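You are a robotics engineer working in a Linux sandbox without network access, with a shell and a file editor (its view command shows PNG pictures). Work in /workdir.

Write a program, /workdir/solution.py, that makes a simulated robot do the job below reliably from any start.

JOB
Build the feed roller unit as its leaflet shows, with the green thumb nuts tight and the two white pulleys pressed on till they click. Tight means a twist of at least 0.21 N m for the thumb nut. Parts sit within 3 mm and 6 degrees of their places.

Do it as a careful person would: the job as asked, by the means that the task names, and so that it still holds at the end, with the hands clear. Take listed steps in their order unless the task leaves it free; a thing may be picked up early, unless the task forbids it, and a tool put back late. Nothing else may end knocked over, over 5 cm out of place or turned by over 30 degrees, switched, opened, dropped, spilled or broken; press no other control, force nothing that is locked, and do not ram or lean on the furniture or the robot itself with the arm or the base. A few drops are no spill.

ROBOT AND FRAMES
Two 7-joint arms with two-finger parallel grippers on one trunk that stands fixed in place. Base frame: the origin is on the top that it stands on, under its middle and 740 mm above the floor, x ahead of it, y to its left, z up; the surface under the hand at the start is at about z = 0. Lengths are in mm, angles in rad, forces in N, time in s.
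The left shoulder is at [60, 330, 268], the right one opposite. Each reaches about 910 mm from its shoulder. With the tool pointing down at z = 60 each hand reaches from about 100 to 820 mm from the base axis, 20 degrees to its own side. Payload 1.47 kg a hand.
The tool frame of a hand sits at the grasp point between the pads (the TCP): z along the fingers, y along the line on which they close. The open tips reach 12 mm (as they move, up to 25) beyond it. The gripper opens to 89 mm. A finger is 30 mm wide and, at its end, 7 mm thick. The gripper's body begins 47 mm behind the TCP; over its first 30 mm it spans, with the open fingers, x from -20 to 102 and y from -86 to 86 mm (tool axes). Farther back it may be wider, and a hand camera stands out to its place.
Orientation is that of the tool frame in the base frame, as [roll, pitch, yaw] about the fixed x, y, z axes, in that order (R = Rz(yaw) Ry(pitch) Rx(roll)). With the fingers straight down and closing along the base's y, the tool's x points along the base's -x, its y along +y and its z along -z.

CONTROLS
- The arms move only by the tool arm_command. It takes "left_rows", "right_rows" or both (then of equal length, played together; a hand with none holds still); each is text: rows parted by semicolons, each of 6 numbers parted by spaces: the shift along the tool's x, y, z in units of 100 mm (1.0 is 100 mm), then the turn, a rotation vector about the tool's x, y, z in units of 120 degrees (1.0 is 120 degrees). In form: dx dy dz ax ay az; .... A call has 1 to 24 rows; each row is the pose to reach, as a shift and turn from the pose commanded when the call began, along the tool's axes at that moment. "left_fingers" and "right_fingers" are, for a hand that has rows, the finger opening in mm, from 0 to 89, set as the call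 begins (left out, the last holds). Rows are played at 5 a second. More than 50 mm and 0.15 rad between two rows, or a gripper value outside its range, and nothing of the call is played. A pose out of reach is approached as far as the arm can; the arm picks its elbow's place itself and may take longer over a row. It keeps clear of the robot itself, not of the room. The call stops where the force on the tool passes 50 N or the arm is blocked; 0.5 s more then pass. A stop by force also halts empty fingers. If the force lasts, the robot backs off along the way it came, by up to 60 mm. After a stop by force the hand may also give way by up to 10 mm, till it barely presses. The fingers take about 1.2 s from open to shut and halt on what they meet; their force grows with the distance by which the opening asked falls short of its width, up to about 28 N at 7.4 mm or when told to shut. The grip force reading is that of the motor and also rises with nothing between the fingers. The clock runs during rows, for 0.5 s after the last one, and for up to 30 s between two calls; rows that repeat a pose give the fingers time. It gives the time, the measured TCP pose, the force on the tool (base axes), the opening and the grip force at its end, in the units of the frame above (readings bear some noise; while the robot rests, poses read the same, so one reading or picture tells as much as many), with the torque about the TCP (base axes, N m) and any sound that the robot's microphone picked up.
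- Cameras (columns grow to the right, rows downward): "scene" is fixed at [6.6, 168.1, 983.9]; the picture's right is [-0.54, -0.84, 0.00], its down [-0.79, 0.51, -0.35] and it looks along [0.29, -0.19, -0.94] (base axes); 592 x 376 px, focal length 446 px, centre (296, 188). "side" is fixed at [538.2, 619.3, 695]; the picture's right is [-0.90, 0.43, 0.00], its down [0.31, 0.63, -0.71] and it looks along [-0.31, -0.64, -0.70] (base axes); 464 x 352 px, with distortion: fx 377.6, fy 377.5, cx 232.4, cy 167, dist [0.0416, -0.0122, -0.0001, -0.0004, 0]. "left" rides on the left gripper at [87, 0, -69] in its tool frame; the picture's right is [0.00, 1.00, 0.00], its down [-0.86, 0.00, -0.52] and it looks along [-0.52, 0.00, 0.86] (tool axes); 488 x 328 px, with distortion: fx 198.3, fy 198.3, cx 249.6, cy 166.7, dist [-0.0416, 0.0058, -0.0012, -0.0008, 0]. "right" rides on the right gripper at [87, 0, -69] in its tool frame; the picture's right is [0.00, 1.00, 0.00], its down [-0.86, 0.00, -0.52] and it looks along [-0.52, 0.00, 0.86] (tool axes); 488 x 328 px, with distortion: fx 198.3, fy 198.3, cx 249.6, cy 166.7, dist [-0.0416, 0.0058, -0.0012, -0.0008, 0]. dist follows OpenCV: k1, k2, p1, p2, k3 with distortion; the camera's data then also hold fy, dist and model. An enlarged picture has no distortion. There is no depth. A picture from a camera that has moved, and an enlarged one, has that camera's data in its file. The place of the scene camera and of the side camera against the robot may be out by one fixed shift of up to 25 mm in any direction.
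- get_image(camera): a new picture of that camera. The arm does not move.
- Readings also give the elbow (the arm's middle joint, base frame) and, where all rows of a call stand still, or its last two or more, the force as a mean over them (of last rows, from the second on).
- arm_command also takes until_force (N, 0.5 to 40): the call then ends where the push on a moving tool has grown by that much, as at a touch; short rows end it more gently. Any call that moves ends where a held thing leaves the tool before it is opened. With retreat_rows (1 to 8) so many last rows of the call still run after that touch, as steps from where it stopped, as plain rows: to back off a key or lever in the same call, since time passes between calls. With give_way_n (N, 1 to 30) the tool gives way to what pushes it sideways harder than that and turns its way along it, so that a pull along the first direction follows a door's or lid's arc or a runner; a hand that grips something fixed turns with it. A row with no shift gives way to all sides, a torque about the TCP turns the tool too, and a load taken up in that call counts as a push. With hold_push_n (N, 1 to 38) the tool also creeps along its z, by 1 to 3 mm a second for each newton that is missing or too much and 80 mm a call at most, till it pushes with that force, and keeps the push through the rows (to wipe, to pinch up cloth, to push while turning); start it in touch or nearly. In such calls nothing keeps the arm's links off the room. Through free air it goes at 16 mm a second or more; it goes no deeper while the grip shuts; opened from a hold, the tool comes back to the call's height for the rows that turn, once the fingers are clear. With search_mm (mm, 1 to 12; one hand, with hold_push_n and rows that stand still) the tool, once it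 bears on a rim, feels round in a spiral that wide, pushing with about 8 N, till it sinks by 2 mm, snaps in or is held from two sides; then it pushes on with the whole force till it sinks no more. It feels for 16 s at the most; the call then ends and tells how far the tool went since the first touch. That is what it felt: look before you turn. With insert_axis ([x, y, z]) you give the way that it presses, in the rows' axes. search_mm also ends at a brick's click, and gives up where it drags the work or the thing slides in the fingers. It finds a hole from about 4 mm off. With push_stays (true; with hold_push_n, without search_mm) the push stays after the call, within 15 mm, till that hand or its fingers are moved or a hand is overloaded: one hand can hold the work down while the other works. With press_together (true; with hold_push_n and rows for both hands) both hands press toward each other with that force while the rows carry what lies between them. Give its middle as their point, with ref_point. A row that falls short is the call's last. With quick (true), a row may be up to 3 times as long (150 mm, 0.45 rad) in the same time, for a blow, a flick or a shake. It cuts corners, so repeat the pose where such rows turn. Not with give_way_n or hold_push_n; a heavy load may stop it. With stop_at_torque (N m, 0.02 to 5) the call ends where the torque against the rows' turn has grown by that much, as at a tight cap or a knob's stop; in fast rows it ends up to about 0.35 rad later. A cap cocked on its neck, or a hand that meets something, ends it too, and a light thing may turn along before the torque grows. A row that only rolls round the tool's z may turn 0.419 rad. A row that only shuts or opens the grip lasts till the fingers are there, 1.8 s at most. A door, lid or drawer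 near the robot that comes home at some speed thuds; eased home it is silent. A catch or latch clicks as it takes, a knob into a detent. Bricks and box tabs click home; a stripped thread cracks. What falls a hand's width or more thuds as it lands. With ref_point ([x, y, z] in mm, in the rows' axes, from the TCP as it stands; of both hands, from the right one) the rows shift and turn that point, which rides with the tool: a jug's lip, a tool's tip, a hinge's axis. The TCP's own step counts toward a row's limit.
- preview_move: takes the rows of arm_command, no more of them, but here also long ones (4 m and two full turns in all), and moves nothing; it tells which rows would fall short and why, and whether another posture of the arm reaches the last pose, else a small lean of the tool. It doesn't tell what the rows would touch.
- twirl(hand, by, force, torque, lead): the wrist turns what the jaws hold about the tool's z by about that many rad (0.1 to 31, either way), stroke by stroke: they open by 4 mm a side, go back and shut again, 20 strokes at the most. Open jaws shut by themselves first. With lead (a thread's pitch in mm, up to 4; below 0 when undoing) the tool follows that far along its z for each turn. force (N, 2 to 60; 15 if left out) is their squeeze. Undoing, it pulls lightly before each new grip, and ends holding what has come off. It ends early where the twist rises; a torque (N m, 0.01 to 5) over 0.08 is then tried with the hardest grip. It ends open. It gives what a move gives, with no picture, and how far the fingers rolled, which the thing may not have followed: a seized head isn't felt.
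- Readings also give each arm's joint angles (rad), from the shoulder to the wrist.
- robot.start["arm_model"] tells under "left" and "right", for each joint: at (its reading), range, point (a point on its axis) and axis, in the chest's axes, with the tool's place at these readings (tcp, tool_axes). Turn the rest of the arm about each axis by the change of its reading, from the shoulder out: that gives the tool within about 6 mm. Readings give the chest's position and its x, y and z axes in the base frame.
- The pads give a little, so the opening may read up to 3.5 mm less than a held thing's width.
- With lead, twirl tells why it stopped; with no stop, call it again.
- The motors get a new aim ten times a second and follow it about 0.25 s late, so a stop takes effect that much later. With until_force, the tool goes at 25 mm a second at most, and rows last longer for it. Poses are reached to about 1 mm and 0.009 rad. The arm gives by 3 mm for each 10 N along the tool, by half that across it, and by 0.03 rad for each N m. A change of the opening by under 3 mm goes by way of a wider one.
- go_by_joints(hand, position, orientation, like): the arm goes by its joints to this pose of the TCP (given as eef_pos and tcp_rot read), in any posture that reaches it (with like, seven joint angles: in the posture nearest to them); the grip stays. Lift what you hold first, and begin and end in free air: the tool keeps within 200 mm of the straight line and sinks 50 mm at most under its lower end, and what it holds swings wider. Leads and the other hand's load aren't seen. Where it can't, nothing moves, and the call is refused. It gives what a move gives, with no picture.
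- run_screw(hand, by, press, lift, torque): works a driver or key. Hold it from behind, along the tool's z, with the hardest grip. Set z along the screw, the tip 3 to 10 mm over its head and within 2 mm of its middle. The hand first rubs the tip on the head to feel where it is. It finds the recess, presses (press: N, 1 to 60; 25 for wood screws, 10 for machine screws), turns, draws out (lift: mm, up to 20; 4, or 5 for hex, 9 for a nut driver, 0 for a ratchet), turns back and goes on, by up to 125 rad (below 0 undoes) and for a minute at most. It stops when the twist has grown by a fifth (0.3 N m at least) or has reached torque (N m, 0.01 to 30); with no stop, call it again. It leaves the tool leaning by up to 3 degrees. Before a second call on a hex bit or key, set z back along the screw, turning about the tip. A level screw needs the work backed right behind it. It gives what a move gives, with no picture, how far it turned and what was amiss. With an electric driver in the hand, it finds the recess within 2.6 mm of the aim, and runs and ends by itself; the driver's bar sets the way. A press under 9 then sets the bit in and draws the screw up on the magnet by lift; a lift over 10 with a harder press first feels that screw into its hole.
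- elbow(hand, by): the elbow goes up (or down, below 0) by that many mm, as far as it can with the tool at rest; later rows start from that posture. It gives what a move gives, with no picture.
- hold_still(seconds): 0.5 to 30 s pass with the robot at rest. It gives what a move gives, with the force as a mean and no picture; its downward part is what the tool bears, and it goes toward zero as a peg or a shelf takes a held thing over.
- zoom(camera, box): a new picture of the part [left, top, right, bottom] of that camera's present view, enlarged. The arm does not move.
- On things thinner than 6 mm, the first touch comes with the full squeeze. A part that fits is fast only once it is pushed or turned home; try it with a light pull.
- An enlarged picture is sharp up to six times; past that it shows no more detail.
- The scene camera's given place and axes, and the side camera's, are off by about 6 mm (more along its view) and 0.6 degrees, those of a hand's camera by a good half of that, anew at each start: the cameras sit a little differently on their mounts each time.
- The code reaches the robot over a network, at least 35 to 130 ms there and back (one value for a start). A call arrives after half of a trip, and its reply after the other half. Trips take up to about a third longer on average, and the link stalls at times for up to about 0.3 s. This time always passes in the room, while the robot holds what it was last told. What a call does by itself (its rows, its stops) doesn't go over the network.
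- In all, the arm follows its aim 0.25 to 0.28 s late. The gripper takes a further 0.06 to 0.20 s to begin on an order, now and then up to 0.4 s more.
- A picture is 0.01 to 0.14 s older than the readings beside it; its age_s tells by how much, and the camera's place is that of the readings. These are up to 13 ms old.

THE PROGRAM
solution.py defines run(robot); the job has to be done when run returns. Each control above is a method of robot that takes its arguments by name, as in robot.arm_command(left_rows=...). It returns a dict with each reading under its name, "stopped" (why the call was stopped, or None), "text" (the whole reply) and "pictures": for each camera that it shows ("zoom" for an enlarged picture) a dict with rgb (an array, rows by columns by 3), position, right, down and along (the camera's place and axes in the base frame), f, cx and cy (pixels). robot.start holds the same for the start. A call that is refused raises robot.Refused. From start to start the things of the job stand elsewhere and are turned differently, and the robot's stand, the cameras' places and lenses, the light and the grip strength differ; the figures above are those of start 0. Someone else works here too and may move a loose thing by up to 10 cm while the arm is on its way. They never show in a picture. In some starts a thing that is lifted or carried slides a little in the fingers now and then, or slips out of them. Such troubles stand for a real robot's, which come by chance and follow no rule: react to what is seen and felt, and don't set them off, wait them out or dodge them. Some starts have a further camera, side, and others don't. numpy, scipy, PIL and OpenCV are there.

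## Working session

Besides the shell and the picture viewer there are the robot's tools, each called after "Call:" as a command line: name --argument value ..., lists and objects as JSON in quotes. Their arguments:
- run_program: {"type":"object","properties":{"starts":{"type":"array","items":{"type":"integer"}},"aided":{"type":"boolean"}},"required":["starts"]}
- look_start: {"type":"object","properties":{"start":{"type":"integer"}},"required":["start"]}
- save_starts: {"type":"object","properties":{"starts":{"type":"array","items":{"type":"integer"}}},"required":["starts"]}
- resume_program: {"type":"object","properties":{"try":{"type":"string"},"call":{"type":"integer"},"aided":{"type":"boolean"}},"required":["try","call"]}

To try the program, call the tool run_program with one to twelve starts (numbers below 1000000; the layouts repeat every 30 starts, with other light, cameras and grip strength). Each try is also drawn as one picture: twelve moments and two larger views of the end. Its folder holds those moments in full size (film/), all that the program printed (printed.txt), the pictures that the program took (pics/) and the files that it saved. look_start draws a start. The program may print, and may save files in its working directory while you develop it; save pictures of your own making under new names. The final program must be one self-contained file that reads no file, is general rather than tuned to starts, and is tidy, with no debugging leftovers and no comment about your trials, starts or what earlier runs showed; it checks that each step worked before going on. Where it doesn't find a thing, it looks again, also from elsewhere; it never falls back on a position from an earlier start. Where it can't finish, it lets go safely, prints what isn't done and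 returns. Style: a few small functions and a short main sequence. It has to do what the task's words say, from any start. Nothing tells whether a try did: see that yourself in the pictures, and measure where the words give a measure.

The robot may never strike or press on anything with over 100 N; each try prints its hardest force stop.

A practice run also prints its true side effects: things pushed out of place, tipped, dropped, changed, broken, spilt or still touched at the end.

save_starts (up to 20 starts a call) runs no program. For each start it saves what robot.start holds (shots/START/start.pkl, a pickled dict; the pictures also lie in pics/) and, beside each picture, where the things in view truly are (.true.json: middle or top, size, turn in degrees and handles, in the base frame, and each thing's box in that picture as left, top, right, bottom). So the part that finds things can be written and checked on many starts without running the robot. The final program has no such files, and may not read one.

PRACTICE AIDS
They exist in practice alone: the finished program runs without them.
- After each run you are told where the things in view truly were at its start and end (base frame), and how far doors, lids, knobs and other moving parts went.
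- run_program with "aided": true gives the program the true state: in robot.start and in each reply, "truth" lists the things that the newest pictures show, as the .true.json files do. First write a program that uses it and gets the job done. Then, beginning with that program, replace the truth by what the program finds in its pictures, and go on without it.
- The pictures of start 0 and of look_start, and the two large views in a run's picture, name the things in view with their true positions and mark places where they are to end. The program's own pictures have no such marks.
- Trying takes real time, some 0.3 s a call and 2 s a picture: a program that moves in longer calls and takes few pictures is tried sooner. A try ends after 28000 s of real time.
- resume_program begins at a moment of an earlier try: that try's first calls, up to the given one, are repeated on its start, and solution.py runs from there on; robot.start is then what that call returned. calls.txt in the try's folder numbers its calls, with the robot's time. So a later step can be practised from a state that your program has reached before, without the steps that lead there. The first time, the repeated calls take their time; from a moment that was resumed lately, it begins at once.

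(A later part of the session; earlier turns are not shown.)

```bash
cd /workdir; cat src/10_head.py src/20_parts.py src/30_vision.py
```

```text
"""Builds the feed roller unit.

Both hand cameras are calibrated on the base plate and survey the bench. Each
part is then measured from close by, stood upright if need be, carried over,
measured again in the fingers, fitted by touch and checked where it sits.
Lengths are in mm, angles in rad, forces in N.
"""
from collections import Counter, namedtuple
from contextlib import suppress
from functools import lru_cache
from itertools import product

import cv2
import numpy as np
from scipy.optimize import least_squares
from scipy.spatial.transform import Rotation

X, Y, Z = np.eye(3)
DEG = np.pi / 180
LEVEL = X + Y
FLIP = np.diag([1.0, -1.0, -1.0])
WRIST = 247.0


# ---------------------------------------------------------------- geometry

class Pose(namedtuple("Pose", "p R")):
    """A place and a rotation matrix; a @ b is the pose b, given in a's frame."""

    def __matmul__(self, other):
        return Pose(self.p + self.R @ other.p, self.R @ other.R)

    def inverse(self):
        return Pose(-self.R.T @ self.p, self.R.T)

    def moved(self, shift):
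        return Pose(self.p + shift, self.R)

    def carry(self, points):
        return self.p + points @ self.R.T

    @property
    def axis(self):
        return self.R[:, 2]


def unit(v):
    return v / (np.linalg.norm(v, axis=-1, keepdims=True) + 1e-12)


def apart(a, b):
    """The level distance between places."""
    return np.linalg.norm((a - b) * LEVEL, axis=-1)


def spin(vector):
    return cv2.Rodrigues(np.asarray(vector, float))[0]


def turn_between(start, end):
    """The rotation vector, in base axes, that takes one orientation to another."""
    return Rotation.from_matrix(end @ start.T).as_rotvec()


def heading(angle):
    return np.array([np.cos(angle), np.sin(angle), 0.0])


def bearing(v):
    return np.arctan2(v[1], v[0])


def wrap(angle):
    return (angle + np.pi) % (2 * np.pi) - np.pi


def tilt_of(axis):
    return np.arccos(np.clip(axis[2], -1, 1))


def leaning(azimuth, tilt):
    """The orientation whose z leans by tilt toward azimuth."""
    return spin(Z * azimuth) @ spin(Y * tilt)


def pointing_down(yaw, pitch=0.0):
    """The tool's orientation with its camera side toward yaw, raised by pitch."""
    return leaning(yaw, -pitch) @ FLIP


def more_upright(pose, most):
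    """The tool's pose, turned about the wrist till it leans by no more than most, at the same height."""
    R = spin(unit(np.cross(Z, pose.axis)) * max(0, tilt_of(-pose.axis) - most)) @ pose.R
    return Pose(pose.p + WRIST * (R[:, 2] - pose.axis) * LEVEL, R)


def spread(reach, step):
    return np.arange(-(reach // step), reach // step + 1) * step


def grid(*ranges):
    return np.stack(np.meshgrid(*ranges, indexing="ij"), -1).reshape(-1, len(ranges))


def circle(radius, centre, count):
    """Points of a level circle, each followed by its tangent."""
    angle = (np.arange(count) + 0.5) * 2 * np.pi / count
    c, s, zero = np.cos(angle), np.sin(angle), np.zeros(count)
    return np.c_[centre + radius * np.c_[c, s, zero], -s, c, zero]


def segment(start, end, count):
    """Points of a straight edge, each followed by its tangent."""
    start, end = np.asarray(start, float), np.asarray(end, float)
    share = (np.arange(count)[:, None] + 0.5) / count
    return np.c_[start + share * (end - start), np.tile(unit(end - start), (count, 1))]


class Block(namedtuple("Block", "centre half top yaw radius slope", defaults=(0.0, 0.0, 0.0))):
    """An obstacle: a rounded rectangle on the bench, with a top that may rise along its x."""

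    def offsets(self, points):
        """How far points lie beside the block, and how far over its top."""
        dx, dy = points[..., 0] - self.centre[0], points[..., 1] - self.centre[1]
        c, s = np.cos(self.yaw), np.sin(self.yaw)
        x, y = c * dx + s * dy, c * dy - s * dx
        beside = np.hypot((np.abs(x) - self.half[0]).clip(0), (np.abs(y) - self.half[1]).clip(0)) - self.radius
        return beside, points[..., 2] - self.top - self.slope * (x + self.half[0]).clip(0, 2 * self.half[0])

    def gap(self, points):
        beside, over = self.offsets(points)
        return np.maximum(beside, over * 2 / (1 + 2 * self.slope))


# ------------------------------------------------------------------- parts

class Round:
    """A turned part: cylinders (radius, length) from foot to top, about its middle."""

    rolls = np.arange(0, 360, 12) * DEG

    def __init__(self, name, steps, bore=0.0, hub=0.0, chamfer=0.7, reversible=False):
        self.name, self.bore, self.reversible = name, bore, reversible
        self.length = sum(length for _, length in steps)
        self.radius = max(radius for radius, _ in steps)
        levels = np.cumsum([0] + [length for _, length in steps]) - self.length / 2
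        self.steps = np.c_[[radius for radius, _ in steps], levels[:-1], levels[1:]]
        rims = [(r, z, inward) for r, low, high in self.steps for z, inward in ((low, chamfer), (high, -chamfer))]
        rims += [(r, side * self.length / 2, -side * inward) for r, inward in ((bore, chamfer), (hub, 0)) if r
                 for side in (-1, 1)]
        self.rims = np.vstack([np.c_[circle(r, Z * z, count), np.full(count, inward)]
                               for r, z, inward in rims for count in [int(14 + 1.6 * r)]])
        self.width, self.long = 2 * self.radius, self.length > 50
        low, high = self.waist = self.steps[self.steps[:, 0].argmax(), 1:]
        self.skin = np.vstack([circle(0.85 * self.radius, Z * z, 16)[:, :3] for z in np.linspace(low + 1, high - 1, 4)])
        self.corners = grid([-self.radius, self.radius], [-self.radius, self.radius], [-self.length / 2, self.length / 2])

    def outline(self, eye):
        """The rims and flanks seen from eye, as points and tangents in the part's frame."""
        foreshortening = np.linalg.norm(np.cross(self.rims[:, 3:6], unit(eye)), axis=1)
        edges = [self.rims[np.arange(len(self.rims)) * 0.618 % 1 < foreshortening]]
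        for (radius, low, high), side in product(self.steps, (-1, 1)):
            foot = radius * heading(bearing(eye) + side * np.arccos(radius / max(np.hypot(*eye[:2]), radius)))
            count = min(int((high - low) * np.hypot(*unit(eye)[:2]) / 2.2), 16)
            edges.append(np.c_[segment(foot + Z * low, foot + Z * high, count), np.zeros(count)])
        edges = np.vstack(edges)
        edges = edges[~self.hides(edges[:, :3], eye)]
        return edges[:, :3] + edges[:, 6:] * Z, edges[:, 3:6]

    def hides(self, points, eye):
        ray, hidden = eye - points, np.zeros(len(points), bool)
        nearest = -(points[:, :2] * ray[:, :2]).sum(1) / (ray[:, :2] ** 2).sum(1)
        for radius, low, high in self.steps:
            first, last = np.sort((np.array([low + 0.1, high - 0.1]) - points[:, 2:]) / (ray[:, 2:] + 1e-9)).clip(0, 1).T
            passing = points[:, :2] + nearest.clip(first, last)[:, None] * ray[:, :2]
            hidden |= (last > first) & (np.hypot(*passing.T) < radius - 0.1)
        return hidden

    def depth(self, R):
        """How far the part reaches below its middle when turned by R."""
        rise = R[2, 2]
        return (self.steps[:, :1] * np.sqrt(max(1 - rise ** 2, 0)) - self.steps[:, 1:] * rise).max()

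    def block(self, pose):
        half = (np.hypot(*pose.axis[:2]) * self.length / 2, 0)
        return Block(pose.p, half, pose.p[2] + self.depth(-pose.R), bearing(pose.axis), self.radius)


class Plate:
    """A flat bar with holes (place along x, radius), about its middle."""

    rolls, reversible, long = (0.0, np.pi), True, False

    def __init__(self, name, size, holes=()):
        self.name, self.size = name, np.array(size, float)
        self.width, self.length, self.waist = size[1], size[2], (-size[2] / 2, size[2] / 2)
        self.corners = self.size / 2 * grid([-1, 1], [-1, 1], [-1, 1])
        rim = self.corners[[1, 5, 7, 3]]
        self.edges = np.vstack([segment(rim[k - 1], rim[k], 16 + 14 * (k % 2)) for k in range(4)]
                               + [circle(r, X * x + Z * (size[2] / 2 - 0.7), 20) for x, r in holes])

    def outline(self, eye):
        return self.edges[:, :3], self.edges[:, 3:]

    def depth(self, R):
        return np.abs(R[2]) @ self.size / 2

    def block(self, pose):
        return Block(pose.p, self.size / 2, pose.p[2] + self.depth(pose.R), bearing(pose.R[:, 0]))


SHAFT_X, STUD_X, STUD_TOP, UNIT_TOP, SLOPE = 17.0, 66.0, 127.0, 122.0, 1.45
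BASE = Plate("base plate", (180, 80, 16), [(-SHAFT_X, 7.15), (SHAFT_X, 7.15)])
TOP = Plate("top plate", (164, 40, 10), [(-STUD_X, 4.4), (-SHAFT_X, 7.15), (SHAFT_X, 7.15), (STUD_X, 4.4)])
PAD = Plate("pad", (225, 150, 8))
RACK = Plate("pin rack", (84, 84, 15))
BUSH = Round("bronze bush", [(7, 9.5), (11, 9)], bore=4.15)
SHAFT = Round("roller shaft", [(4, 17), (5, 77), (4, 22), (3, 14)], chamfer=0.5)
ROLLER = Round("feed roller", [(15, 22)], bore=5.2, hub=9.5, chamfer=1.0, reversible=True)
SLEEVE = Round("short sleeve", [(9, 30)], bore=5.2, reversible=True)
PILLAR = Round("long pillar", [(8, 88)], bore=4.3, reversible=True)
NUT = Round("thumb nut", [(9, 6), (14.8, 10)], bore=4.1, chamfer=0.6)
PULLEY = Round("pulley", [(13, 14)], bore=3.0, chamfer=0.2, reversible=True)

# The leaflet's steps: the part, its places along the base plate, the height of its middle
# over the base plate's top when it is home, and the height at which its foot first engages.
Step = namedtuple("Step", "shape places middle mouth")
ON_SHAFTS, ON_STUDS = (SHAFT_X, -SHAFT_X), (STUD_X, -STUD_X)
STEPS = [Step(BUSH, ON_SHAFTS, -0.25, 0), Step(SHAFT, ON_SHAFTS, 57, 9), Step(ROLLER, ON_SHAFTS, 20, 122),
         Step(SLEEVE, ON_SHAFTS, 46, 122), Step(ROLLER, ON_SHAFTS, 72, 122), Step(PILLAR, ON_STUDS, 44, 111),
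         Step(TOP, (0.0,), 93, 111), Step(NUT, ON_STUDS, 106, 111), Step(BUSH, ON_SHAFTS, 97.75, 122),
         Step(PULLEY, ON_SHAFTS, 115, 122)]
ORDER = [(step, x) for step in STEPS for x in step.places]
KIT = Counter(step.shape for step, _ in ORDER)

# What the robot reports when a part has come fast.
FAST = {NUT: "torque asked for", PULLEY: "snap"}

# Lowest and highest tint against the bench (log red/green, log green/blue), and log brightness against the surround.
TINTS = {BASE: ((-0.7, -0.15), (-0.17, 0.17)), TOP: ((-2, -2), (-0.2, -0.18)), PAD: ((-0.05, 0.1), (0.45, 0.8)),
         BUSH: ((-0.05, 0.1), (0.6, 1.6)), ROLLER: ((0.25, 0.1), (2, 2)), SLEEVE: ((-0.2, -0.3), (0.25, 0.25)),
         NUT: ((-3, 0.1), (-0.25, 2)), PULLEY: ((-0.15, -0.15), (0.2, 0.2)),
         PILLAR: ((-0.2, -0.3), (0.3, 0.45)), SHAFT: ((-0.2, -0.3), (0.35, 0.6))}
TINTS[RACK] = TINTS[PAD]
SHADES = {SLEEVE: (-9, -0.25), PULLEY: (0, 9)}
# ------------------------------------------------------------------ vision

def edge_tensor(image):
    """The colour gradient's products xx, xy and yy at each pixel."""
    image = cv2.GaussianBlur(image, (0, 0), 0.7)
    gx, gy = (cv2.Sobel(image, cv2.CV_32F, *order) / 8 for order in ((1, 0), (0, 1)))
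    return np.dstack([(gx * gx).sum(2), (gx * gy).sum(2), (gy * gy).sum(2)])


def ridges(tensor):
    """A vector at each pixel: about 1 long on any clear edge, at twice the angle of its normal."""
    xx, xy, yy = np.moveaxis(tensor, 2, 0)
    return np.dstack([xx - yy, 2 * xy]) / (cv2.dilate(xx + yy, np.ones((3, 3))) + 0.05)[..., None]


def camera_pose(picture):
    return Pose(np.array(picture["position"]), np.array([picture[name] for name in ("right", "down", "along")]).T)


class View:
    """An enlarged picture with its camera's place and the edges that it shows."""

    def __init__(self, picture, distance, error, grey):
        self.rgb, self.f, self.grey = picture["rgb"], picture["f"], grey
        self.centre = np.array([picture["cx"], picture["cy"]]) - 0.5
        self.told = camera_pose(picture)
        self.correct(error)
        image = np.sqrt(self.rgb.astype(np.float32))
        self.tensor = edge_tensor(image)
        self.scale = min(1.0, distance / self.f / 0.7)
        self.field = ridges(edge_tensor(cv2.resize(image, None, fx=self.scale, fy=self.scale,
                                                   interpolation=cv2.INTER_AREA)))
        self.news = np.zeros(self.rgb.shape[:2], np.float32)

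    def correct(self, error):
        self.eye, self.axes = self.told @ Pose(error[:3], spin(error[3:]))

    def project(self, points):
        local = (points - self.eye) @ self.axes
        return self.centre + self.f * local[..., :2] / local[..., 2:]

    def on_plane(self, pixels, height):
        pixels = np.asarray(pixels, float)
        rays = np.insert((pixels - self.centre) / self.f, 2, 1.0, axis=-1) @ self.axes.T
        return self.eye + rays * (height - self.eye[2]) / rays[..., 2:]

    def shows(self, points, margin=2):
        pixels = self.project(points)
        return ((pixels > margin) & (pixels < np.array(self.rgb.shape[1::-1]) - 1 - margin)).all(-1)

    def sample(self, image, points):
        pixels = self.project(points).astype(np.float32)
        return cv2.remap(image, pixels[..., 0], pixels[..., 1], cv2.INTER_CUBIC)

    def trace(self, shape, pose):
        """A shape's visible edge points, the way across each in space, and its normal in the picture."""
        points, tangents = shape.outline(pose.R.T @ (self.eye - pose.p))
        points, tangents = pose.carry(points), tangents @ pose.R.T
        along = unit(self.project(points + 0.1 * tangents) - self.project(points))
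        return points, unit(np.cross(points - self.eye, tangents)), along[:, 1] - 1j * along[:, 0]

    def forget(self, earlier, spared):
        """Blanks the edges that earlier views show too, other than in the spared area, and notes where others crowd."""
        points = self.on_plane(grid(*map(np.arange, self.rgb.shape[:2]))[:, ::-1], 10.0).reshape(self.rgb.shape)
        before = np.zeros(self.rgb.shape[:2], np.float32)
        for view in sorted(earlier, key=lambda view: -apart(view.eye, self.eye)):
            before = np.where(view.shows(points), view.sample(view.tensor[..., ::2].sum(2), points), before)
        new = cv2.dilate(before, np.ones((7, 7))) < 0.2 * self.tensor[..., ::2].sum(2)
        self.news = cv2.GaussianBlur(np.float32(new & (self.tensor[..., ::2].sum(2) > 0.08)), (0, 0), 6)
        self.field *= cv2.resize(np.float32(new | (spared.offsets(points)[0] <= 0)), self.field.shape[1::-1])[..., None]

    def agreement(self, shape, pose, shifts):
        """For each shift of the shape, how much of its outline lies on edges (0 to 1)."""
        points, _, normal = self.trace(shape, pose)
        pixels = ((self.project(points) + 0.5) * self.scale).astype(int)
        steps = np.rint((self.project(pose.p + shifts) - self.project(pose.p)) * self.scale).astype(int)
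        inner, outer = pixels - pixels.min(0), steps - steps.min(0)
        size = inner.max(0) + outer.max(0) + 1
        if size.max() > 1500:
            return np.zeros(len(shifts))
        template = np.zeros((inner[:, 1].max() + 1, inner[:, 0].max() + 1, 2), np.float32)
        np.add.at(template, (inner[:, 1], inner[:, 0]), np.c_[(normal ** 2).real, (normal ** 2).imag] / len(points))
        window = cv2.warpAffine(self.field, np.c_[np.eye(2), -pixels.min(0) - steps.min(0)], size.tolist(),
                                flags=cv2.INTER_NEAREST)
        return cv2.matchTemplate(window, template, cv2.TM_CCORR)[outer[:, 1], outer[:, 0]]

    def nearest_edges(self, shape, pose, reach):
        """Outline points, the way across each, how far along it the picture's edge lies, and a weight."""
        points, across, normal = self.trace(shape, pose)
        offsets = np.linspace(-reach, reach, 25)
        tensor = self.sample(self.tensor, points[:, None] + offsets[:, None] * across[:, None])
        weights = np.c_[normal.real ** 2, 2 * normal.real * normal.imag, normal.imag ** 2]
        strength = np.sqrt(np.einsum("pok,pk->po", tensor, weights).clip(0))
        peaks = np.zeros_like(strength)
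        peaks[:, 1:-1] = strength[:, 1:-1] * (strength[:, 1:-1] >= np.maximum(strength[:, :-2], strength[:, 2:]))
        best = (np.sqrt(peaks) * np.exp(-(offsets / reach) ** 2)).argmax(1)
        weight = np.minimum(peaks[np.arange(len(points)), best] / 0.25, 1) * self.shows(points)
        return points, across, offsets[best], weight

    def colour(self, points):
        """The colour at a grid of points, balanced so that the bench is grey and glare white."""
        return np.clip(self.sample(self.rgb, points) / self.grey, 0, 255 / self.grey.max())

    def tint(self, points):
        red, green, blue = np.moveaxis(np.log(self.colour(points) + 4), -1, 0)
        return np.stack([red - green, green - blue, (red + green + blue) / 3], -1)

    def likeness(self, shape, pose):
        """How well the colours at that pose suit the part (0 to 1)."""
        if isinstance(shape, Plate):
            face = grid(spread(shape.size[0] / 2, 9), spread(shape.size[1] / 2, 9), [shape.length / 2])
            return min(1.0, 2 * suits(self.tint(pose.carry(face)[None]), shape).mean())
        tint = self.tint(pose.carry(shape.skin)[None])[0]
        around = np.median(self.tint(circle(shape.radius + 9, pose.p, 24)[None, :, :3])[0, :, 2])
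        low, high = SHADES.get(shape, (-9, 9))
        return min(1.0, 2 * np.mean(suits(tint, shape) & (low < tint[:, 2] - around) & (tint[:, 2] - around < high)))


def suits(tint, shape):
    low, high = TINTS[shape]
    return ((tint[..., :2] > low) & (tint[..., :2] < high)).all(-1)


def bench_colour(views):
    """The prevailing colour in a camera's pictures."""
    pixels = np.vstack([view.rgb[::8, ::8].reshape(-1, 3) for view in views]) + 4.0
    return np.median(pixels / pixels[:, 1:2], axis=0)


Fit = namedtuple("Fit", "shape pose score")


def scan(views, shape, poses, shifts):
    """Each pose at its best shift, the best first."""
    fits = []
    for pose in poses:
        scores = np.mean([view.agreement(shape, pose, shifts) for view in views], axis=0)
        fits.append(Fit(shape, pose.moved(shifts[scores.argmax()]), scores.max()))
    return sorted(fits, key=lambda fit: -fit.score)


def refine(views, shape, pose, give, axes=np.eye(3), reaches=(2.0, 1.5, 1.0, 0.8, 0.6, 0.6)):
    """Draws the outline onto the edges; give is how far it may shift along and turn about the axes."""
    freedom, total = np.kron(np.eye(2), axes) * give, np.zeros(6)
    for reach in reaches:
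        found = [view.nearest_edges(shape, pose, reach) for view in views]
        points, across, offset, weight = (np.concatenate(column) for column in zip(*found))
        slope, step = np.c_[across, np.cross(points - pose.p, across)] @ freedom, np.zeros(6)
        for _ in range(4):
            weighted = slope.T * weight / (1 + ((offset - slope @ step) / (0.35 * reach)) ** 2)
            step = np.linalg.solve(weighted @ slope + np.eye(6), weighted @ offset - total)
        total, twist = total + step, freedom @ step
        pose = Pose(pose.p + twist[:3], spin(twist[3:]) @ pose.R)
    return Fit(shape, pose, np.mean(weight * np.exp(-((offset - slope @ step) / 0.35) ** 2)))


def resting(shape, place, support, tilts, turns):
    """Poses of a part on a support at that height, at each tilt and so many azimuths."""
    poses = []
    for tilt in tilts:
        half = shape.reversible and tilt == 90
        for k in range(1 if tilt % 180 == 0 else turns // 2 if half else turns):
            R = leaning(2 * np.pi * k / turns, tilt * DEG)
            poses.append(Pose(np.array([place[0], place[1], support + shape.depth(R)]), R))
    return poses


def calibrate(views, base):
    """The camera's error on its mount and the base plate's fit, from several views of the plate."""
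    sightings = []
    for view in views:
        rough = scan([view], BASE, [base], grid(spread(14, 1.0), spread(14, 1.0), [0.0]))[0].pose
        seen = refine([view], BASE, rough, (5, 5, 5, 0.02, 0.02, 0.05), reaches=(3, 3, 2, 1.5, 1, 1)).pose
        points, across, offset, weight = view.nearest_edges(BASE, seen, 0.8)
        pixels = view.project(points + offset[:, None] * across)
        sightings.append((seen.inverse().carry(points), pixels, unit(view.project(points + across) - pixels), weight))

    def placed(x):
        return Pose(base.p + x[6:9], spin(Z * x[9]) @ base.R)

    def misfit(x):
        gaps = [x[:6] / (30, 30, 30, 0.1, 0.1, 0.1)]
        for view, (points, pixels, normal, weight) in zip(views, sightings):
            view.correct(x[:6])
            gaps.append(((view.project(placed(x).carry(points)) - pixels) * normal).sum(1) * weight)
        return np.concatenate(gaps)

    x = np.zeros(10)
    for scale in (3.0, 0.5):
        x = least_squares(misfit, x, loss="cauchy", f_scale=scale, x_scale="jac").x
    for view in views:
        view.correct(x[:6])
    return x[:6], refine(views, BASE, placed(x), np.zeros(6), reaches=(0.8,))
```

```bash
cd /workdir; cat src/35_find.py src/40_arm.py src/45_grasp.py
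```

```text
# ------------------------------------------------------------ finding things

def ground_map(height):
    """The bench as a grid of points 2 mm apart at that height; x runs down the rows."""
    x, y = np.meshgrid(np.arange(-150, 760, 2.0), np.arange(-1000, 1100, 2.0), indexing="ij")
    return np.dstack([x, y, np.full_like(x, height)])


def peaks(image, floor, size):
    """The pixels (column, row) that pass the floor and top their surroundings."""
    tops = (image > floor) & (image == cv2.dilate(image, np.ones((size, size))))
    return cv2.connectedComponentsWithStats(cv2.dilate(tops.astype(np.uint8), np.ones((5, 5))))[3][1:]


def overhead(views, height):
    """The survey pictures pieced together, as if seen from far above."""
    points = ground_map(height)
    rgb, least = np.zeros(points.shape, np.float32), np.full(points.shape[:2], 0.99)
    for view in views:
        offside = np.abs(2 * view.project(points) / view.rgb.shape[1::-1] - 1).max(-1)
        rgb[offside < least] = view.colour(points)[offside < least]
        least = np.minimum(least, offside)
    picture = dict(rgb=rgb, f=5e4, cx=0.5, cy=0.5, position=points[0, 0] + 1e5 * Z, right=Y, down=X, along=-Z)
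    return View(picture, 1e5, np.zeros(6), np.ones(3))


def plates(views, shape, near=None):
    """Where plates of that outline and colour lie, the likeliest first."""
    view, points, (length, width, _) = overhead(views, shape.length), ground_map(shape.length), shape.size
    coloured = suits(view.tint(points), shape) & (near is None or apart(points, near) < 450)
    share = cv2.GaussianBlur(coloured.astype(np.float32), (0, 0), width / 6)
    shifts, fits = grid(spread(length / 3, 2), spread(length / 3, 2), [0]), []
    for place in view.on_plane(peaks(share, 0.3, 41), shape.length):
        poses = [Pose(place * (1, 1, 0.5), spin(Z * yaw)) for yaw in np.arange(0, np.pi, 7 / length)]
        for _, pose, score in scan([view], shape, poses, shifts)[:3]:
            fits.append(Fit(shape, pose, score * view.likeness(shape, pose)))
    return [fit for fit in distinct(fits, 140) if fit.score > 0.3]


def leaflets(views):
    """The sloping leaflets as blocks, each told by the long white margin at its foot, with bare bench before it."""
    points = ground_map(0.0)
    found = np.zeros(points.shape[:2], np.uint8)
    for view in views:
        tint = view.tint(points).astype(np.float32)
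        light = cv2.blur(tint[..., 2], (5, 1))
        white = view.shows(points) & (np.abs(tint[..., :2]) < 0.18).all(-1)
        found |= np.all([np.roll(white, rows, 0) for rows in (0, 3, 6, 9)], 0) & (light > np.roll(light, 3, 0) + 0.22)
    found = cv2.morphologyEx(found, cv2.MORPH_OPEN, np.ones((1, 15)))
    found = cv2.morphologyEx(found, cv2.MORPH_CLOSE, np.ones((3, 25)))
    blocks = []
    _, _, boxes, middles = cv2.connectedComponentsWithStats(found)
    for (column, _, width, _, _), (_, row) in zip(boxes[1:], middles[1:]):
        foot = points[int(row), column + width // 2] - 4 * X
        if foot[0] > 300 and width > 150 and all(block.gap(foot) > 0 for block in blocks):
            blocks.append(Block(foot + 95 * X, (95, width + 2), 0.0, slope=SLOPE))
    return blocks


def salience(view):
    """How much each pixel stands out from nearly all that lies a small part's size away."""
    image = np.sqrt(cv2.medianBlur(view.rgb, 11).astype(np.float32))
    around = [cv2.warpAffine(image, np.c_[np.eye(2), shift], image.shape[1::-1], borderMode=cv2.BORDER_REPLICATE)
              for shift in circle(24 * view.f / view.eye[2], 0, 16)[:, :2]]
    return cv2.GaussianBlur(np.sort(np.linalg.norm(around - image, axis=-1), axis=0)[2], (0, 0), 6)


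def in_the_open(view, pixel, solids):
    """Whether the view shows the bench, and none of the solids, at that pixel."""
    ray = view.on_plane(pixel, np.arange(6.0, 260, 4)[:, None])
    return all(block.gap(ray).min() > 2 for block in solids)


def sightings(view, shapes, solids):
    """The standing parts and the short lying ones that a survey picture seems to show."""
    striking, fits = np.maximum(salience(view), 10 * view.news), []
    for pixel, shape in product([pixel for pixel in peaks(striking, 1.0, 15) if in_the_open(view, pixel, solids)], shapes):
        strength, news = (cv2.getRectSubPix(image, (1, 1), pixel).item() for image in (striking, view.news))
        kinds = [((0,) if shape.reversible or shape.long else (0, 180), 13), ((90,), 5)]
        for tilts, reach in kinds[:2 - shape.long]:
            shifts = grid(spread(reach, 0.8), spread(reach, 0.8), [0.0])
            if suits(view.tint(view.on_plane(pixel, 10.0) + shifts[None]), shape).mean() > 0.1:
                poses = [pose.moved(view.on_plane(pixel, spot[2]) - spot)
                         for pose in resting(shape, (0, 0), PAD.length / 2, tilts, 24)
                         for spot in pose.carry(Z * spread(shape.length / 2, 22)[:, None])]
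                _, pose, score = scan([view], shape, poses, shifts)[0]
                fits.append(Fit(shape, pose, (score + news / 3) * min(1, strength / 2.5) * view.likeness(shape, pose)))
    return fits


def rods(view, shapes, solids):
    """The long parts that seem to lie along the straight edges in a survey picture."""
    edges = np.uint8((np.linalg.norm(view.field, axis=2) > 0.6) & (view.tensor[..., ::2].sum(2) > 0.25))
    lines, fits = cv2.HoughLinesP(edges, 1, DEG, 35, minLineLength=40, maxLineGap=8), []
    for ends in () if lines is None else lines.reshape(-1, 2, 2):
        if in_the_open(view, ends.mean(0), solids):
            start, end = view.on_plane(ends, 12.0)
            for shape in shapes:
                poses = [Pose((start + end) / 2, leaning(bearing(end - start) + turn + flip, 90 * DEG))
                         for turn in spread(0.07, 0.02) for flip in (0, np.pi)]
                shifts = grid([0.0], spread(10, 1.0), spread(50, 1.0)) @ poses[0].R.T
                fits.append(scan([view], shape, poses, shifts)[0])
    return fits


def polish(views, shape, pose, give):
    """The fit at a nearly right pose, which may turn by about give; it scores by outline, colour and likelihood."""
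    for _ in range(2):
        _, pose, score = refine(views, shape, pose, (2, 2, 2, give, give, give))
    sunk = max(0, shape.depth(pose.R) - pose.p[2] - 3)
    likeness = max(view.likeness(shape, pose) for view in views)
    return Fit(shape, pose, score * (0.8 + 0.2 * likeness) - give / 5 - sunk / 20)


def settle(views, shape, pose, give):
    """The fit nearest to a rough pose."""
    for reach in (4, 1.6):
        pose = scan(views, shape, [pose], grid(*[spread(reach, reach / 4)] * 3))[0].pose
    return polish(views, shape, pose, give)


def identify_rod(views, shape, hint):
    """Fits of a long part that lies or leans along a hint. Its gleams look like edges, so it is nudged about."""
    shifts = grid(spread(40, 1.0), spread(12, 0.6), np.arange(-2, 18, 1.3)) @ spin(Z * bearing(hint.axis)).T
    fits = []
    for tilts in ((90,), (68, 74, 80, 85, 95, 100, 106, 112)):
        poses = [Pose(hint.p * LEVEL + Z * shape.depth(R), R) for turn, tilt in product(spread(0.12, 0.025), tilts)
                 for R in [leaning(bearing(hint.axis) + turn, tilt * DEG)]]
        fits += [polish(views, shape, fit.pose, 0.12) for fit in scan(views, shape, poses, shifts)[:11]]
    slides = [Pose(Z * along, end) for along, end in product(spread(27, 3), [np.eye(3), FLIP][:2 - shape.reversible])]
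    nudges = [Pose(shift, spin(Y * turn)) for shift, turn in product(grid((-3, 0, 3), spread(3, 1.5), [0]), (-0.05, 0, 0.05))]
    for changes in (slides, nudges) * 2:
        start = best(fits).pose
        fits += [polish(views, shape, start @ change, 0.12) for change in changes]
    return fits


def identify(views, shape, hint, toppled):
    """Fits of the part to close views of a hint: standing on either end, or else toppled."""
    shifts, give = grid(spread(16, 0.8), spread(16, 0.8), spread(4, 1.3)), 0.12 if toppled else 0.01
    if not toppled:
        ends, reach = (0,) if shape.reversible else (0, 180), 32 if shape.long else 16
        shifts = grid(spread(reach, 0.8), spread(reach, 0.8), spread(4, 1.3))
        kinds = [[pose for support in (1, 9, 17) for pose in resting(shape, hint.p, support, ends, 1)]]
    elif shape.long:
        return identify_rod(views, shape, hint) if abs(hint.axis[2]) < 0.5 else []
    elif max(suits(view.tint(hint.p + shifts[None, ::7]), shape).mean() for view in views) > 0.05:
        slants = (15, 30, 45, 65) + (() if shape.reversible else (115, 150, 165))
        kinds = [[pose for support in (1, 9, 17) for pose in resting(shape, hint.p, support, tilts, turns)]
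                 for tilts, turns in (((90,), 60), (slants, 24))]
    else:
        kinds = []
    return [settle(views, shape, fit.pose, give) for poses in kinds for fit in scan(views, shape, poses, shifts)[:12]]


def identify_plate(views, shape, hint):
    shifts = grid(spread(16, 0.8), spread(16, 0.8), np.arange(-1, 12, 1.5))
    poses = [Pose(hint.p, spin(Z * turn) @ hint.R) for turn in spread(0.1, 0.015)]
    return [settle(views, shape, fit.pose, 0.05) for fit in scan(views, shape, poses, shifts)[:5]]


def in_fingers(view, shape, pose, tool):
    """The fit of a held part as it was gripped, or slid and turned between the pads if that is clearly better."""
    axes, pivot, sight = tool.R, Pose(tool.carry(Z * 20), tool.R), unit(pose.p - view.eye)
    still = best(refine([view], shape, pose.moved(axes @ shift), (2, 0.5, 0, 0.003, 0.02, 0.003), axes)
                 for shift in grid(spread(3, 1.5), spread(3, 0.5), [0]))
    poses = [pivot @ Pose(shift, spin(Y * turn)) @ pivot.inverse() @ pose for turn in spread(0.28, 0.035)
             for shift in grid(spread(6, 3), [(still.pose.p - pose.p) @ axes[:, 1]], spread(6, 3))]
    fits = [still]
    for rough in scan([view], shape, poses, grid(spread(1.5, 0.5), spread(0.5, 0.5), [0]) @ axes.T)[:40]:
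        _, slid, score = refine([view], shape, rough.pose, (2, 0.5, 2, 0.003, 0.04, 0.003), axes)
        doubt = (1.2 + 0.45 * abs((slid.p - still.pose.p) @ sight)) / max(shape.length, 16)
        fits.append(Fit(shape, slid, score - 0.04 - doubt - np.linalg.norm(slid.axis - pose.axis) / 10))
    return best(fits)


def best(fits):
    return max(fits, key=lambda fit: fit.score, default=Fit(None, None, 0.0))


def sprawls(fit):
    """Whether this is a part that covers a long stretch of the bench."""
    return fit.shape is TOP or fit.shape.long and abs(fit.pose.axis[2]) < 0.5


def distinct(fits, distance=15.0):
    """The best fit at each place, the best first."""
    kept = []
    for fit in sorted(fits, key=lambda fit: -fit.score):
        if all(apart(fit.pose.p, other.pose.p) > distance or sprawls(fit) != sprawls(other) for other in kept):
            kept.append(fit)
    return kept
# --------------------------------------------------------------------- arm

class Trouble(Exception):
    """A step went wrong in a way that calls for another look and another try."""


class Slip(Trouble):
    """The load has left the fingers."""


class Stuck(Exception):
    """A step cannot be finished."""


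def tip_reach(width):
    """How far the finger tips stand beyond the TCP at that opening."""
    return np.sqrt(56.3 ** 2 - ((width - 17) / 2) ** 2) - 31.0


@lru_cache(maxsize=None)
def gripper(width, spacing=7):
    """Points on the gripper's and wrist's surface, in the tool frame."""
    tip, w = tip_reach(width), width / 2
    boxes = [((-15, w, tip - 42), (15, w + 7, tip), 1), ((-9, w + 7, tip - 47), (9, w + 13, tip - 11), 1),
             ((-16, w + 7, -47), (16, w + 24, tip - 43), 1), ((-16, w + 24, -60), (16, w + 38, tip - 53), 1),
             ((-16, w + 38, -85), (16, w / 1.5 + 57, -38), 1), ((-20, 0, -120), (32, 52, -47), 1),
             ((-57, 0, -118), (-33, 22, -82), 1), ((32, 0, -120), (80, 17, -88), 1),
             ((70, 0, -97), (108, 17, -66), 1), ((-42, 0, -310), (42, 48, -120), 3)]
    points = []
    for low, high, coarse in boxes:
        inside = grid(*(np.linspace(a, b, int((b - a) / spacing / coarse) + 2) for a, b in zip(low, high)))
        points.append(inside[((inside == low) & [True, False, True] | (inside == high)).any(1)
                             | (inside[:, 1] == w)])
    return np.vstack([np.vstack(points), np.vstack(points) * (1, -1, 1)])


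Load = namedtuple("Load", "shape held")


class Arm:
    """One arm with its gripper and camera, and the load that it holds."""

    def __init__(self, robot, side):
        self.robot, self.side, self.load, self.signs = robot, side, None, ""
        self.sign = 1 if side == "left" else -1
        self.shoulder = np.array([60.0, 330.0 * self.sign, 268.0])
        self.other_shoulder = np.array([95.0, -330.0 * self.sign, 262.0])
        self.note(robot.start)
        self.lens = robot.start["pictures"][side]
        self.mount = self.pose.inverse() @ camera_pose(self.lens)
        self.error, self.grey, self.base = np.zeros(6), np.ones(3), None

    def note(self, reply, aim=None):
        """Takes in a reply's readings; the aim stands unless the tool was held back from it."""
        names = ("eef_pos", "tcp_rot", "force", "wrist_torque", "grip_width")
        place, angles, self.force, self.torque, self.width = (np.array(reply[f"{self.side}_{n}"]) for n in names)
        self.pose = Pose(place, Rotation.from_euler("xyz", angles).as_matrix())
        slack = 2.5 if "out of reach" in reply.get("text", "") else 7
        self.arrived = aim is not None and not reply["stopped"] and np.linalg.norm(aim.p - place) < slack
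        self.aim = aim if self.arrived else self.pose
        self.signs += f"{reply.get('heard')} {reply.get('stopped')} "
        if self.load and (self.width < 0.62 * self.load.shape.width or "left the tool" in self.signs):
            lost, self.load = self.load.shape, None
            raise Slip(f"the {lost.name} slipped out of the fingers")
        return reply

    def hull(self, spacing):
        """Points on the hand, with its fingers open and shut, and on its load."""
        load = [self.load.held.carry(self.load.shape.corners)] if self.load else []
        return np.vstack([gripper(89, spacing), gripper(17, spacing), *load])

    def command(self, poses, fingers=None, **options):
        rows = [np.r_[step.p / 100, turn_between(np.eye(3), step.R) / (120 * DEG)]
                for step in (self.aim.inverse() @ pose for pose in poses)]
        options[self.side + "_rows"] = "; ".join(" ".join(f"{value:.5f}" for value in row) for row in rows)
        if fingers is not None:
            options[self.side + "_fingers"] = float(fingers)
        return self.note(self.robot.arm_command(**options), poses[-1])

    def move(self, target, step=30.0, **options):
        """Goes straight to the target; tells whether it got there."""
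        while True:
            shift, turn = target.p - self.aim.p, turn_between(self.aim.R, target.R)
            count = int(max(np.linalg.norm(shift) / step, np.linalg.norm(turn) / 0.13)) + 1
            self.command([Pose(self.aim.p + shift * k / count, spin(turn * k / count) @ self.aim.R)
                          for k in range(1, min(count, 24) + 1)], **options)
            if count <= 24 or not self.arrived:
                return self.arrived

    def shift(self, by, step=30.0, **options):
        return self.move(self.aim.moved(by), step, **options)

    def feel(self, by, step=3.0, force=5, give=1.5):
        """Shifts the tool gently, giving way sideways, till it meets something."""
        self.shift(by, step, until_force=force, give_way_n=give)

    def grip(self, width):
        return self.command([self.aim], fingers=width)

    def twirl(self, **options):
        return self.note(self.robot.twirl(hand=self.side, **options))

    def posture(self, pose):
        """Joint angles for the pose with the elbow up and the arm in one plane."""
        wrist = pose.p - WRIST * pose.axis - self.shoulder
        azimuth, out = bearing(wrist), np.hypot(*wrist[:2]) - 76
        bend = np.arccos(np.clip((out ** 2 + wrist[2] ** 2 - 297.7 ** 2 - 351.2 ** 2) / (2 * 297.7 * 351.2), -0.92, 1))
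        lift = np.arctan2(out, wrist[2]) - np.arctan2(351.2 * np.sin(bend), 297.7 + 351.2 * np.cos(bend)) - 0.178
        fold = bend + 0.401
        nod = np.pi - lift - fold - np.arcsin(pose.axis @ heading(azimuth))
        roll = wrap(bearing(pose.R[:, 1]) + np.pi / 2 - azimuth)
        return np.array([-self.sign * azimuth, lift, 0, fold, 0, nod, self.sign * roll])

    def strain(self, pose):
        """How awkward the pose is for the arm; infinite if it is out of reach."""
        wrist = pose.p - WRIST * pose.axis - self.shoulder
        out = np.hypot(*wrist[:2])
        span = np.hypot(out - 76, wrist[2])
        first, *_, nod, roll = self.posture(pose)
        if out < 130 or not 116 < span < 632 or abs(roll) > 2.85 or abs(first) > 2.6 or not -1.0 < nod < 2.6:
            return np.inf
        cost = max(0, 260 - out) / 50 + max(0, (150 - span) / 15, (span - 570) / 40) + max(0, abs(roll) - 2.0)
        if apart(pose.p, self.other_shoulder) < 350:
            hand = pose.carry(gripper(40, 15)) - self.other_shoulder
            if np.linalg.norm(hand, axis=1).min() < 100:
                return np.inf
            cost += np.clip(125 - apart(hand, 0).min(), 0, 50) / 8
        return cost

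    def swing(self, target):
        """Goes to the target by the joints, with the tool hanging nearly straight; tells whether it could."""
        if tilt_of(-self.aim.axis) > 0.45:
            self.move(more_upright(self.aim, 0.4))
        goal = more_upright(target, 0.4) if tilt_of(-target.axis) > 0.45 else target
        angles = Rotation.from_matrix(goal.R).as_euler("xyz")
        try:
            self.note(self.robot.go_by_joints(hand=self.side, position=goal.p.tolist(), orientation=angles.tolist(),
                                              like=self.posture(goal).tolist()), goal)
        except self.robot.Refused:
            return False
        return self.arrived and (goal is target or self.move(target))

    def look(self, point, size):
        """An enlarged picture, about size mm high at the point."""
        x, y, depth = (self.pose @ self.mount).inverse().carry(point)
        half = np.clip(size / depth * self.lens["f"] / 2, 27, 164) * np.array([488 / 328, 1])
        bent = 1 + self.lens["dist"][0] * (x * x + y * y) / depth ** 2
        middle = np.array([self.lens["cx"], self.lens["cy"]]) + self.lens["f"] * bent * np.array([x, y]) / depth
        middle = middle.clip(half, np.array([488, 328]) - half)
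        box = np.r_[middle - half, middle + half].round().astype(int).tolist()
        return View(self.robot.zoom(camera=self.side, box=box)["pictures"]["zoom"], depth, self.error, self.grey)

    def sights(self, eye, point):
        """Tool poses that put the camera at eye with the point in clear view, each with a cost."""
        options = []
        for yaw, pitch in product(range(0, 360, 15), range(-24, 40, 12)):
            R = pointing_down(yaw * DEG, pitch * DEG)
            x, y, z = unit(point - eye) @ R
            offside = np.hypot(np.arctan2(-x, z) / DEG - 17, np.arcsin(y) / DEG / 2) / 8
            pose = Pose(eye - R @ self.mount.p, R)
            if offside < 2 and self.strain(pose) < np.inf:
                turn = np.linalg.norm(turn_between(self.aim.R, R))
                options.append((offside ** 2 + abs(pitch) / 30 + 0.4 * turn + self.strain(pose), pose))
        return options


# ----------------------------------------------------------- planning grips

SHOULDERS = [(60.0, 330.0, 0.0), (60.0, -330.0, 0.0)]
MAST = [Block((0, 0), (0, 0), 52, radius=54), Block((15, 0), (40, 35), 102), Block((0, 0), (0, 0), 2000, radius=30)]
# Leaflets slope up along the far side of the bench, and may do so beyond the ends of the survey too.
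BOUNDS = MAST + [Block((1000, 0), (400, 2000), 450), *(Block((465, y), (95, 300), 0, slope=SLOPE) for y in (-1240, 1240))]
COLUMNS = [Block(foot, (0, 0), top, radius=radius) for foot in SHOULDERS for top, radius in ((97, 83), (300, 72))]
SPARE, GRAZE, DROPS = 8, 1.0, np.r_[0:4, 4:61:3]

Grip = namedtuple("Grip", "cost arm tool held pitch")


def placed(points, poses):
    return np.array([pose.carry(points) for pose in poses])


def crowding(clouds, blocks):
    """For each cloud of points, a cost for its nearness to things; infinite if they may touch."""
    clouds = clouds.astype(np.float32)
    middle, lowest = clouds.mean((0, 1)), clouds[..., 2].min(0)
    reach = apart(clouds, middle).max(0) + 20
    gaps = [2 * clouds[..., 2].min(1)]
    for block in blocks:
        near = (reach > block.offsets(middle)[0]) & (lowest < block.top + 300 * block.slope + 10)
        if near.any():
            gaps.append(block.gap(clouds[:, near]).min(1))
    gaps = np.array(gaps)
    return np.where(gaps < 1.5, np.inf, 10 / gaps.clip(1.5, 20) - 0.5).sum(0)


@lru_cache(maxsize=None)
def holds(shape, pitch):
    """The part's orientation in the shut fingers, pitched by so many degrees, its possible places and their costs."""
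    R, tip, (low, high) = spin(Y * pitch * DEG) @ FLIP, tip_reach(shape.width), shape.waist
    flat = isinstance(shape, Plate)
    anchors = grid(spread(36, 9) if flat else spread(24, 2) if pitch else [0], [0], tip - np.arange(-12, 24))
    places = anchors - R @ Z * (high - min((high - low) / 2, 12))
    contact = places[:, None] + np.outer(np.arange(low + 0.25, high, 0.5), R @ Z)
    along, down = contact[..., 0] - flat * anchors[:, :1], contact[..., 2]
    inside = (np.minimum(15 - np.abs(along), tip - down) / 4).clip(0, 1) * (down > tip - 40) + 1e-9
    enough = 20 if shape.long else min(10, 0.6 * (high - low))
    off_middle = np.abs(np.average(contact[..., 0], 1, inside))
    under_foot = ((places[:, None] - grid([-15, 15], [0], [tip])) @ R)[..., 2].max(1) - shape.length / 2
    drop = (under_foot + 2).clip(0) * (abs(pitch) < 75)
    costs = 8 / np.minimum(inside.sum(1) / 2, enough) + (tip - anchors[:, 2]) / 50 + off_middle / 20 + (drop / 3) ** 2
    possible = (inside.sum(1) > 6) & (places[:, 2] + (shape.corners @ R[2]).min() > -42)
    return R, places[possible], costs[possible]


def grips(part, arms, blocks, pitches):
    """Ways for the arms to take hold of the part where it rests, the best first."""
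    shape, hand, options = part.shape, gripper(part.shape.width + SPARE), []
    tips = grid([-15, -5, 5, 15], np.outer([-1, 1], (shape.width + SPARE) / 2 + np.array([0, 7])).ravel(),
                [tip_reach(shape.width)])
    for end, roll, pitch in product([np.eye(3), FLIP][:1 + shape.reversible], shape.rolls, pitches):
        held, places, costs = holds(shape, pitch)
        R = part.pose.R @ end @ spin(Z * roll) @ held.T
        if R[2, 2] > -0.4 or abs(R[2, 1]) > 0.55 or not len(places):
            continue
        costs = costs + crowding(part.pose.p + (tips - places[:, None]) @ R.T + Z * GRAZE, blocks)
        place = places[costs.argmin()]
        tool = Pose(part.pose.p - R @ place, R)
        near = crowding(placed(hand, [tool]) + Z * GRAZE, blocks)[0]
        cost = costs.min() + 3 * R[2, 1] ** 2 + 2 * (1 + R[2, 2]) + near / 2
        options += [Grip(cost + arm.strain(tool), arm, tool, Pose(place, held), pitch) for arm in arms]
    return sorted((grip for grip in options if grip.cost < np.inf), key=lambda grip: grip.cost)


def release(shape, tool, blocks, most_drop):
    """The best pose, at the tool pose or straight over it, in which to open the fingers, with its cost."""
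    drops, hand = DROPS[DROPS <= most_drop], tool.carry(gripper(shape.width + SPARE))
    costs = crowding(hand + Z * drops[:, None, None], blocks) / 2 + drops / 4
    return costs.min() + 2 * (1 + tool.R[2, 2]), tool.moved(Z * drops[costs.argmin()])


def alike(shape, seat):
    """The poses, turned about the vertical, in which the part fills the same seat."""
    return [Pose(seat.p, spin(Z * roll) @ seat.R) for roll in shape.rolls]


def deliveries(shape, held, seats, blocks, most_drop):
    """Tool poses from which the held part can be let go at one of the seats or a little over it, each with a cost."""
    tools = [seat @ held.inverse() for seat in seats]
    return [release(shape, tool, blocks, most_drop) for tool in tools if tool.R[2, 2] < -0.3]


def easiest(arm, options):
    """Of tool poses with costs, unlike ones that the arm can take, with what they cost it, the best first."""
    kept = []
    for cost, tool in sorted(((cost + arm.strain(tool), tool) for cost, tool in options), key=lambda option: option[0]):
        if cost < np.inf and all(np.linalg.norm(turn_between(other.R, tool.R)) + apart(other.p, tool.p) / 60 > 0.6
                                 for _, other in kept):
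            kept.append((cost, tool))
    return kept
```

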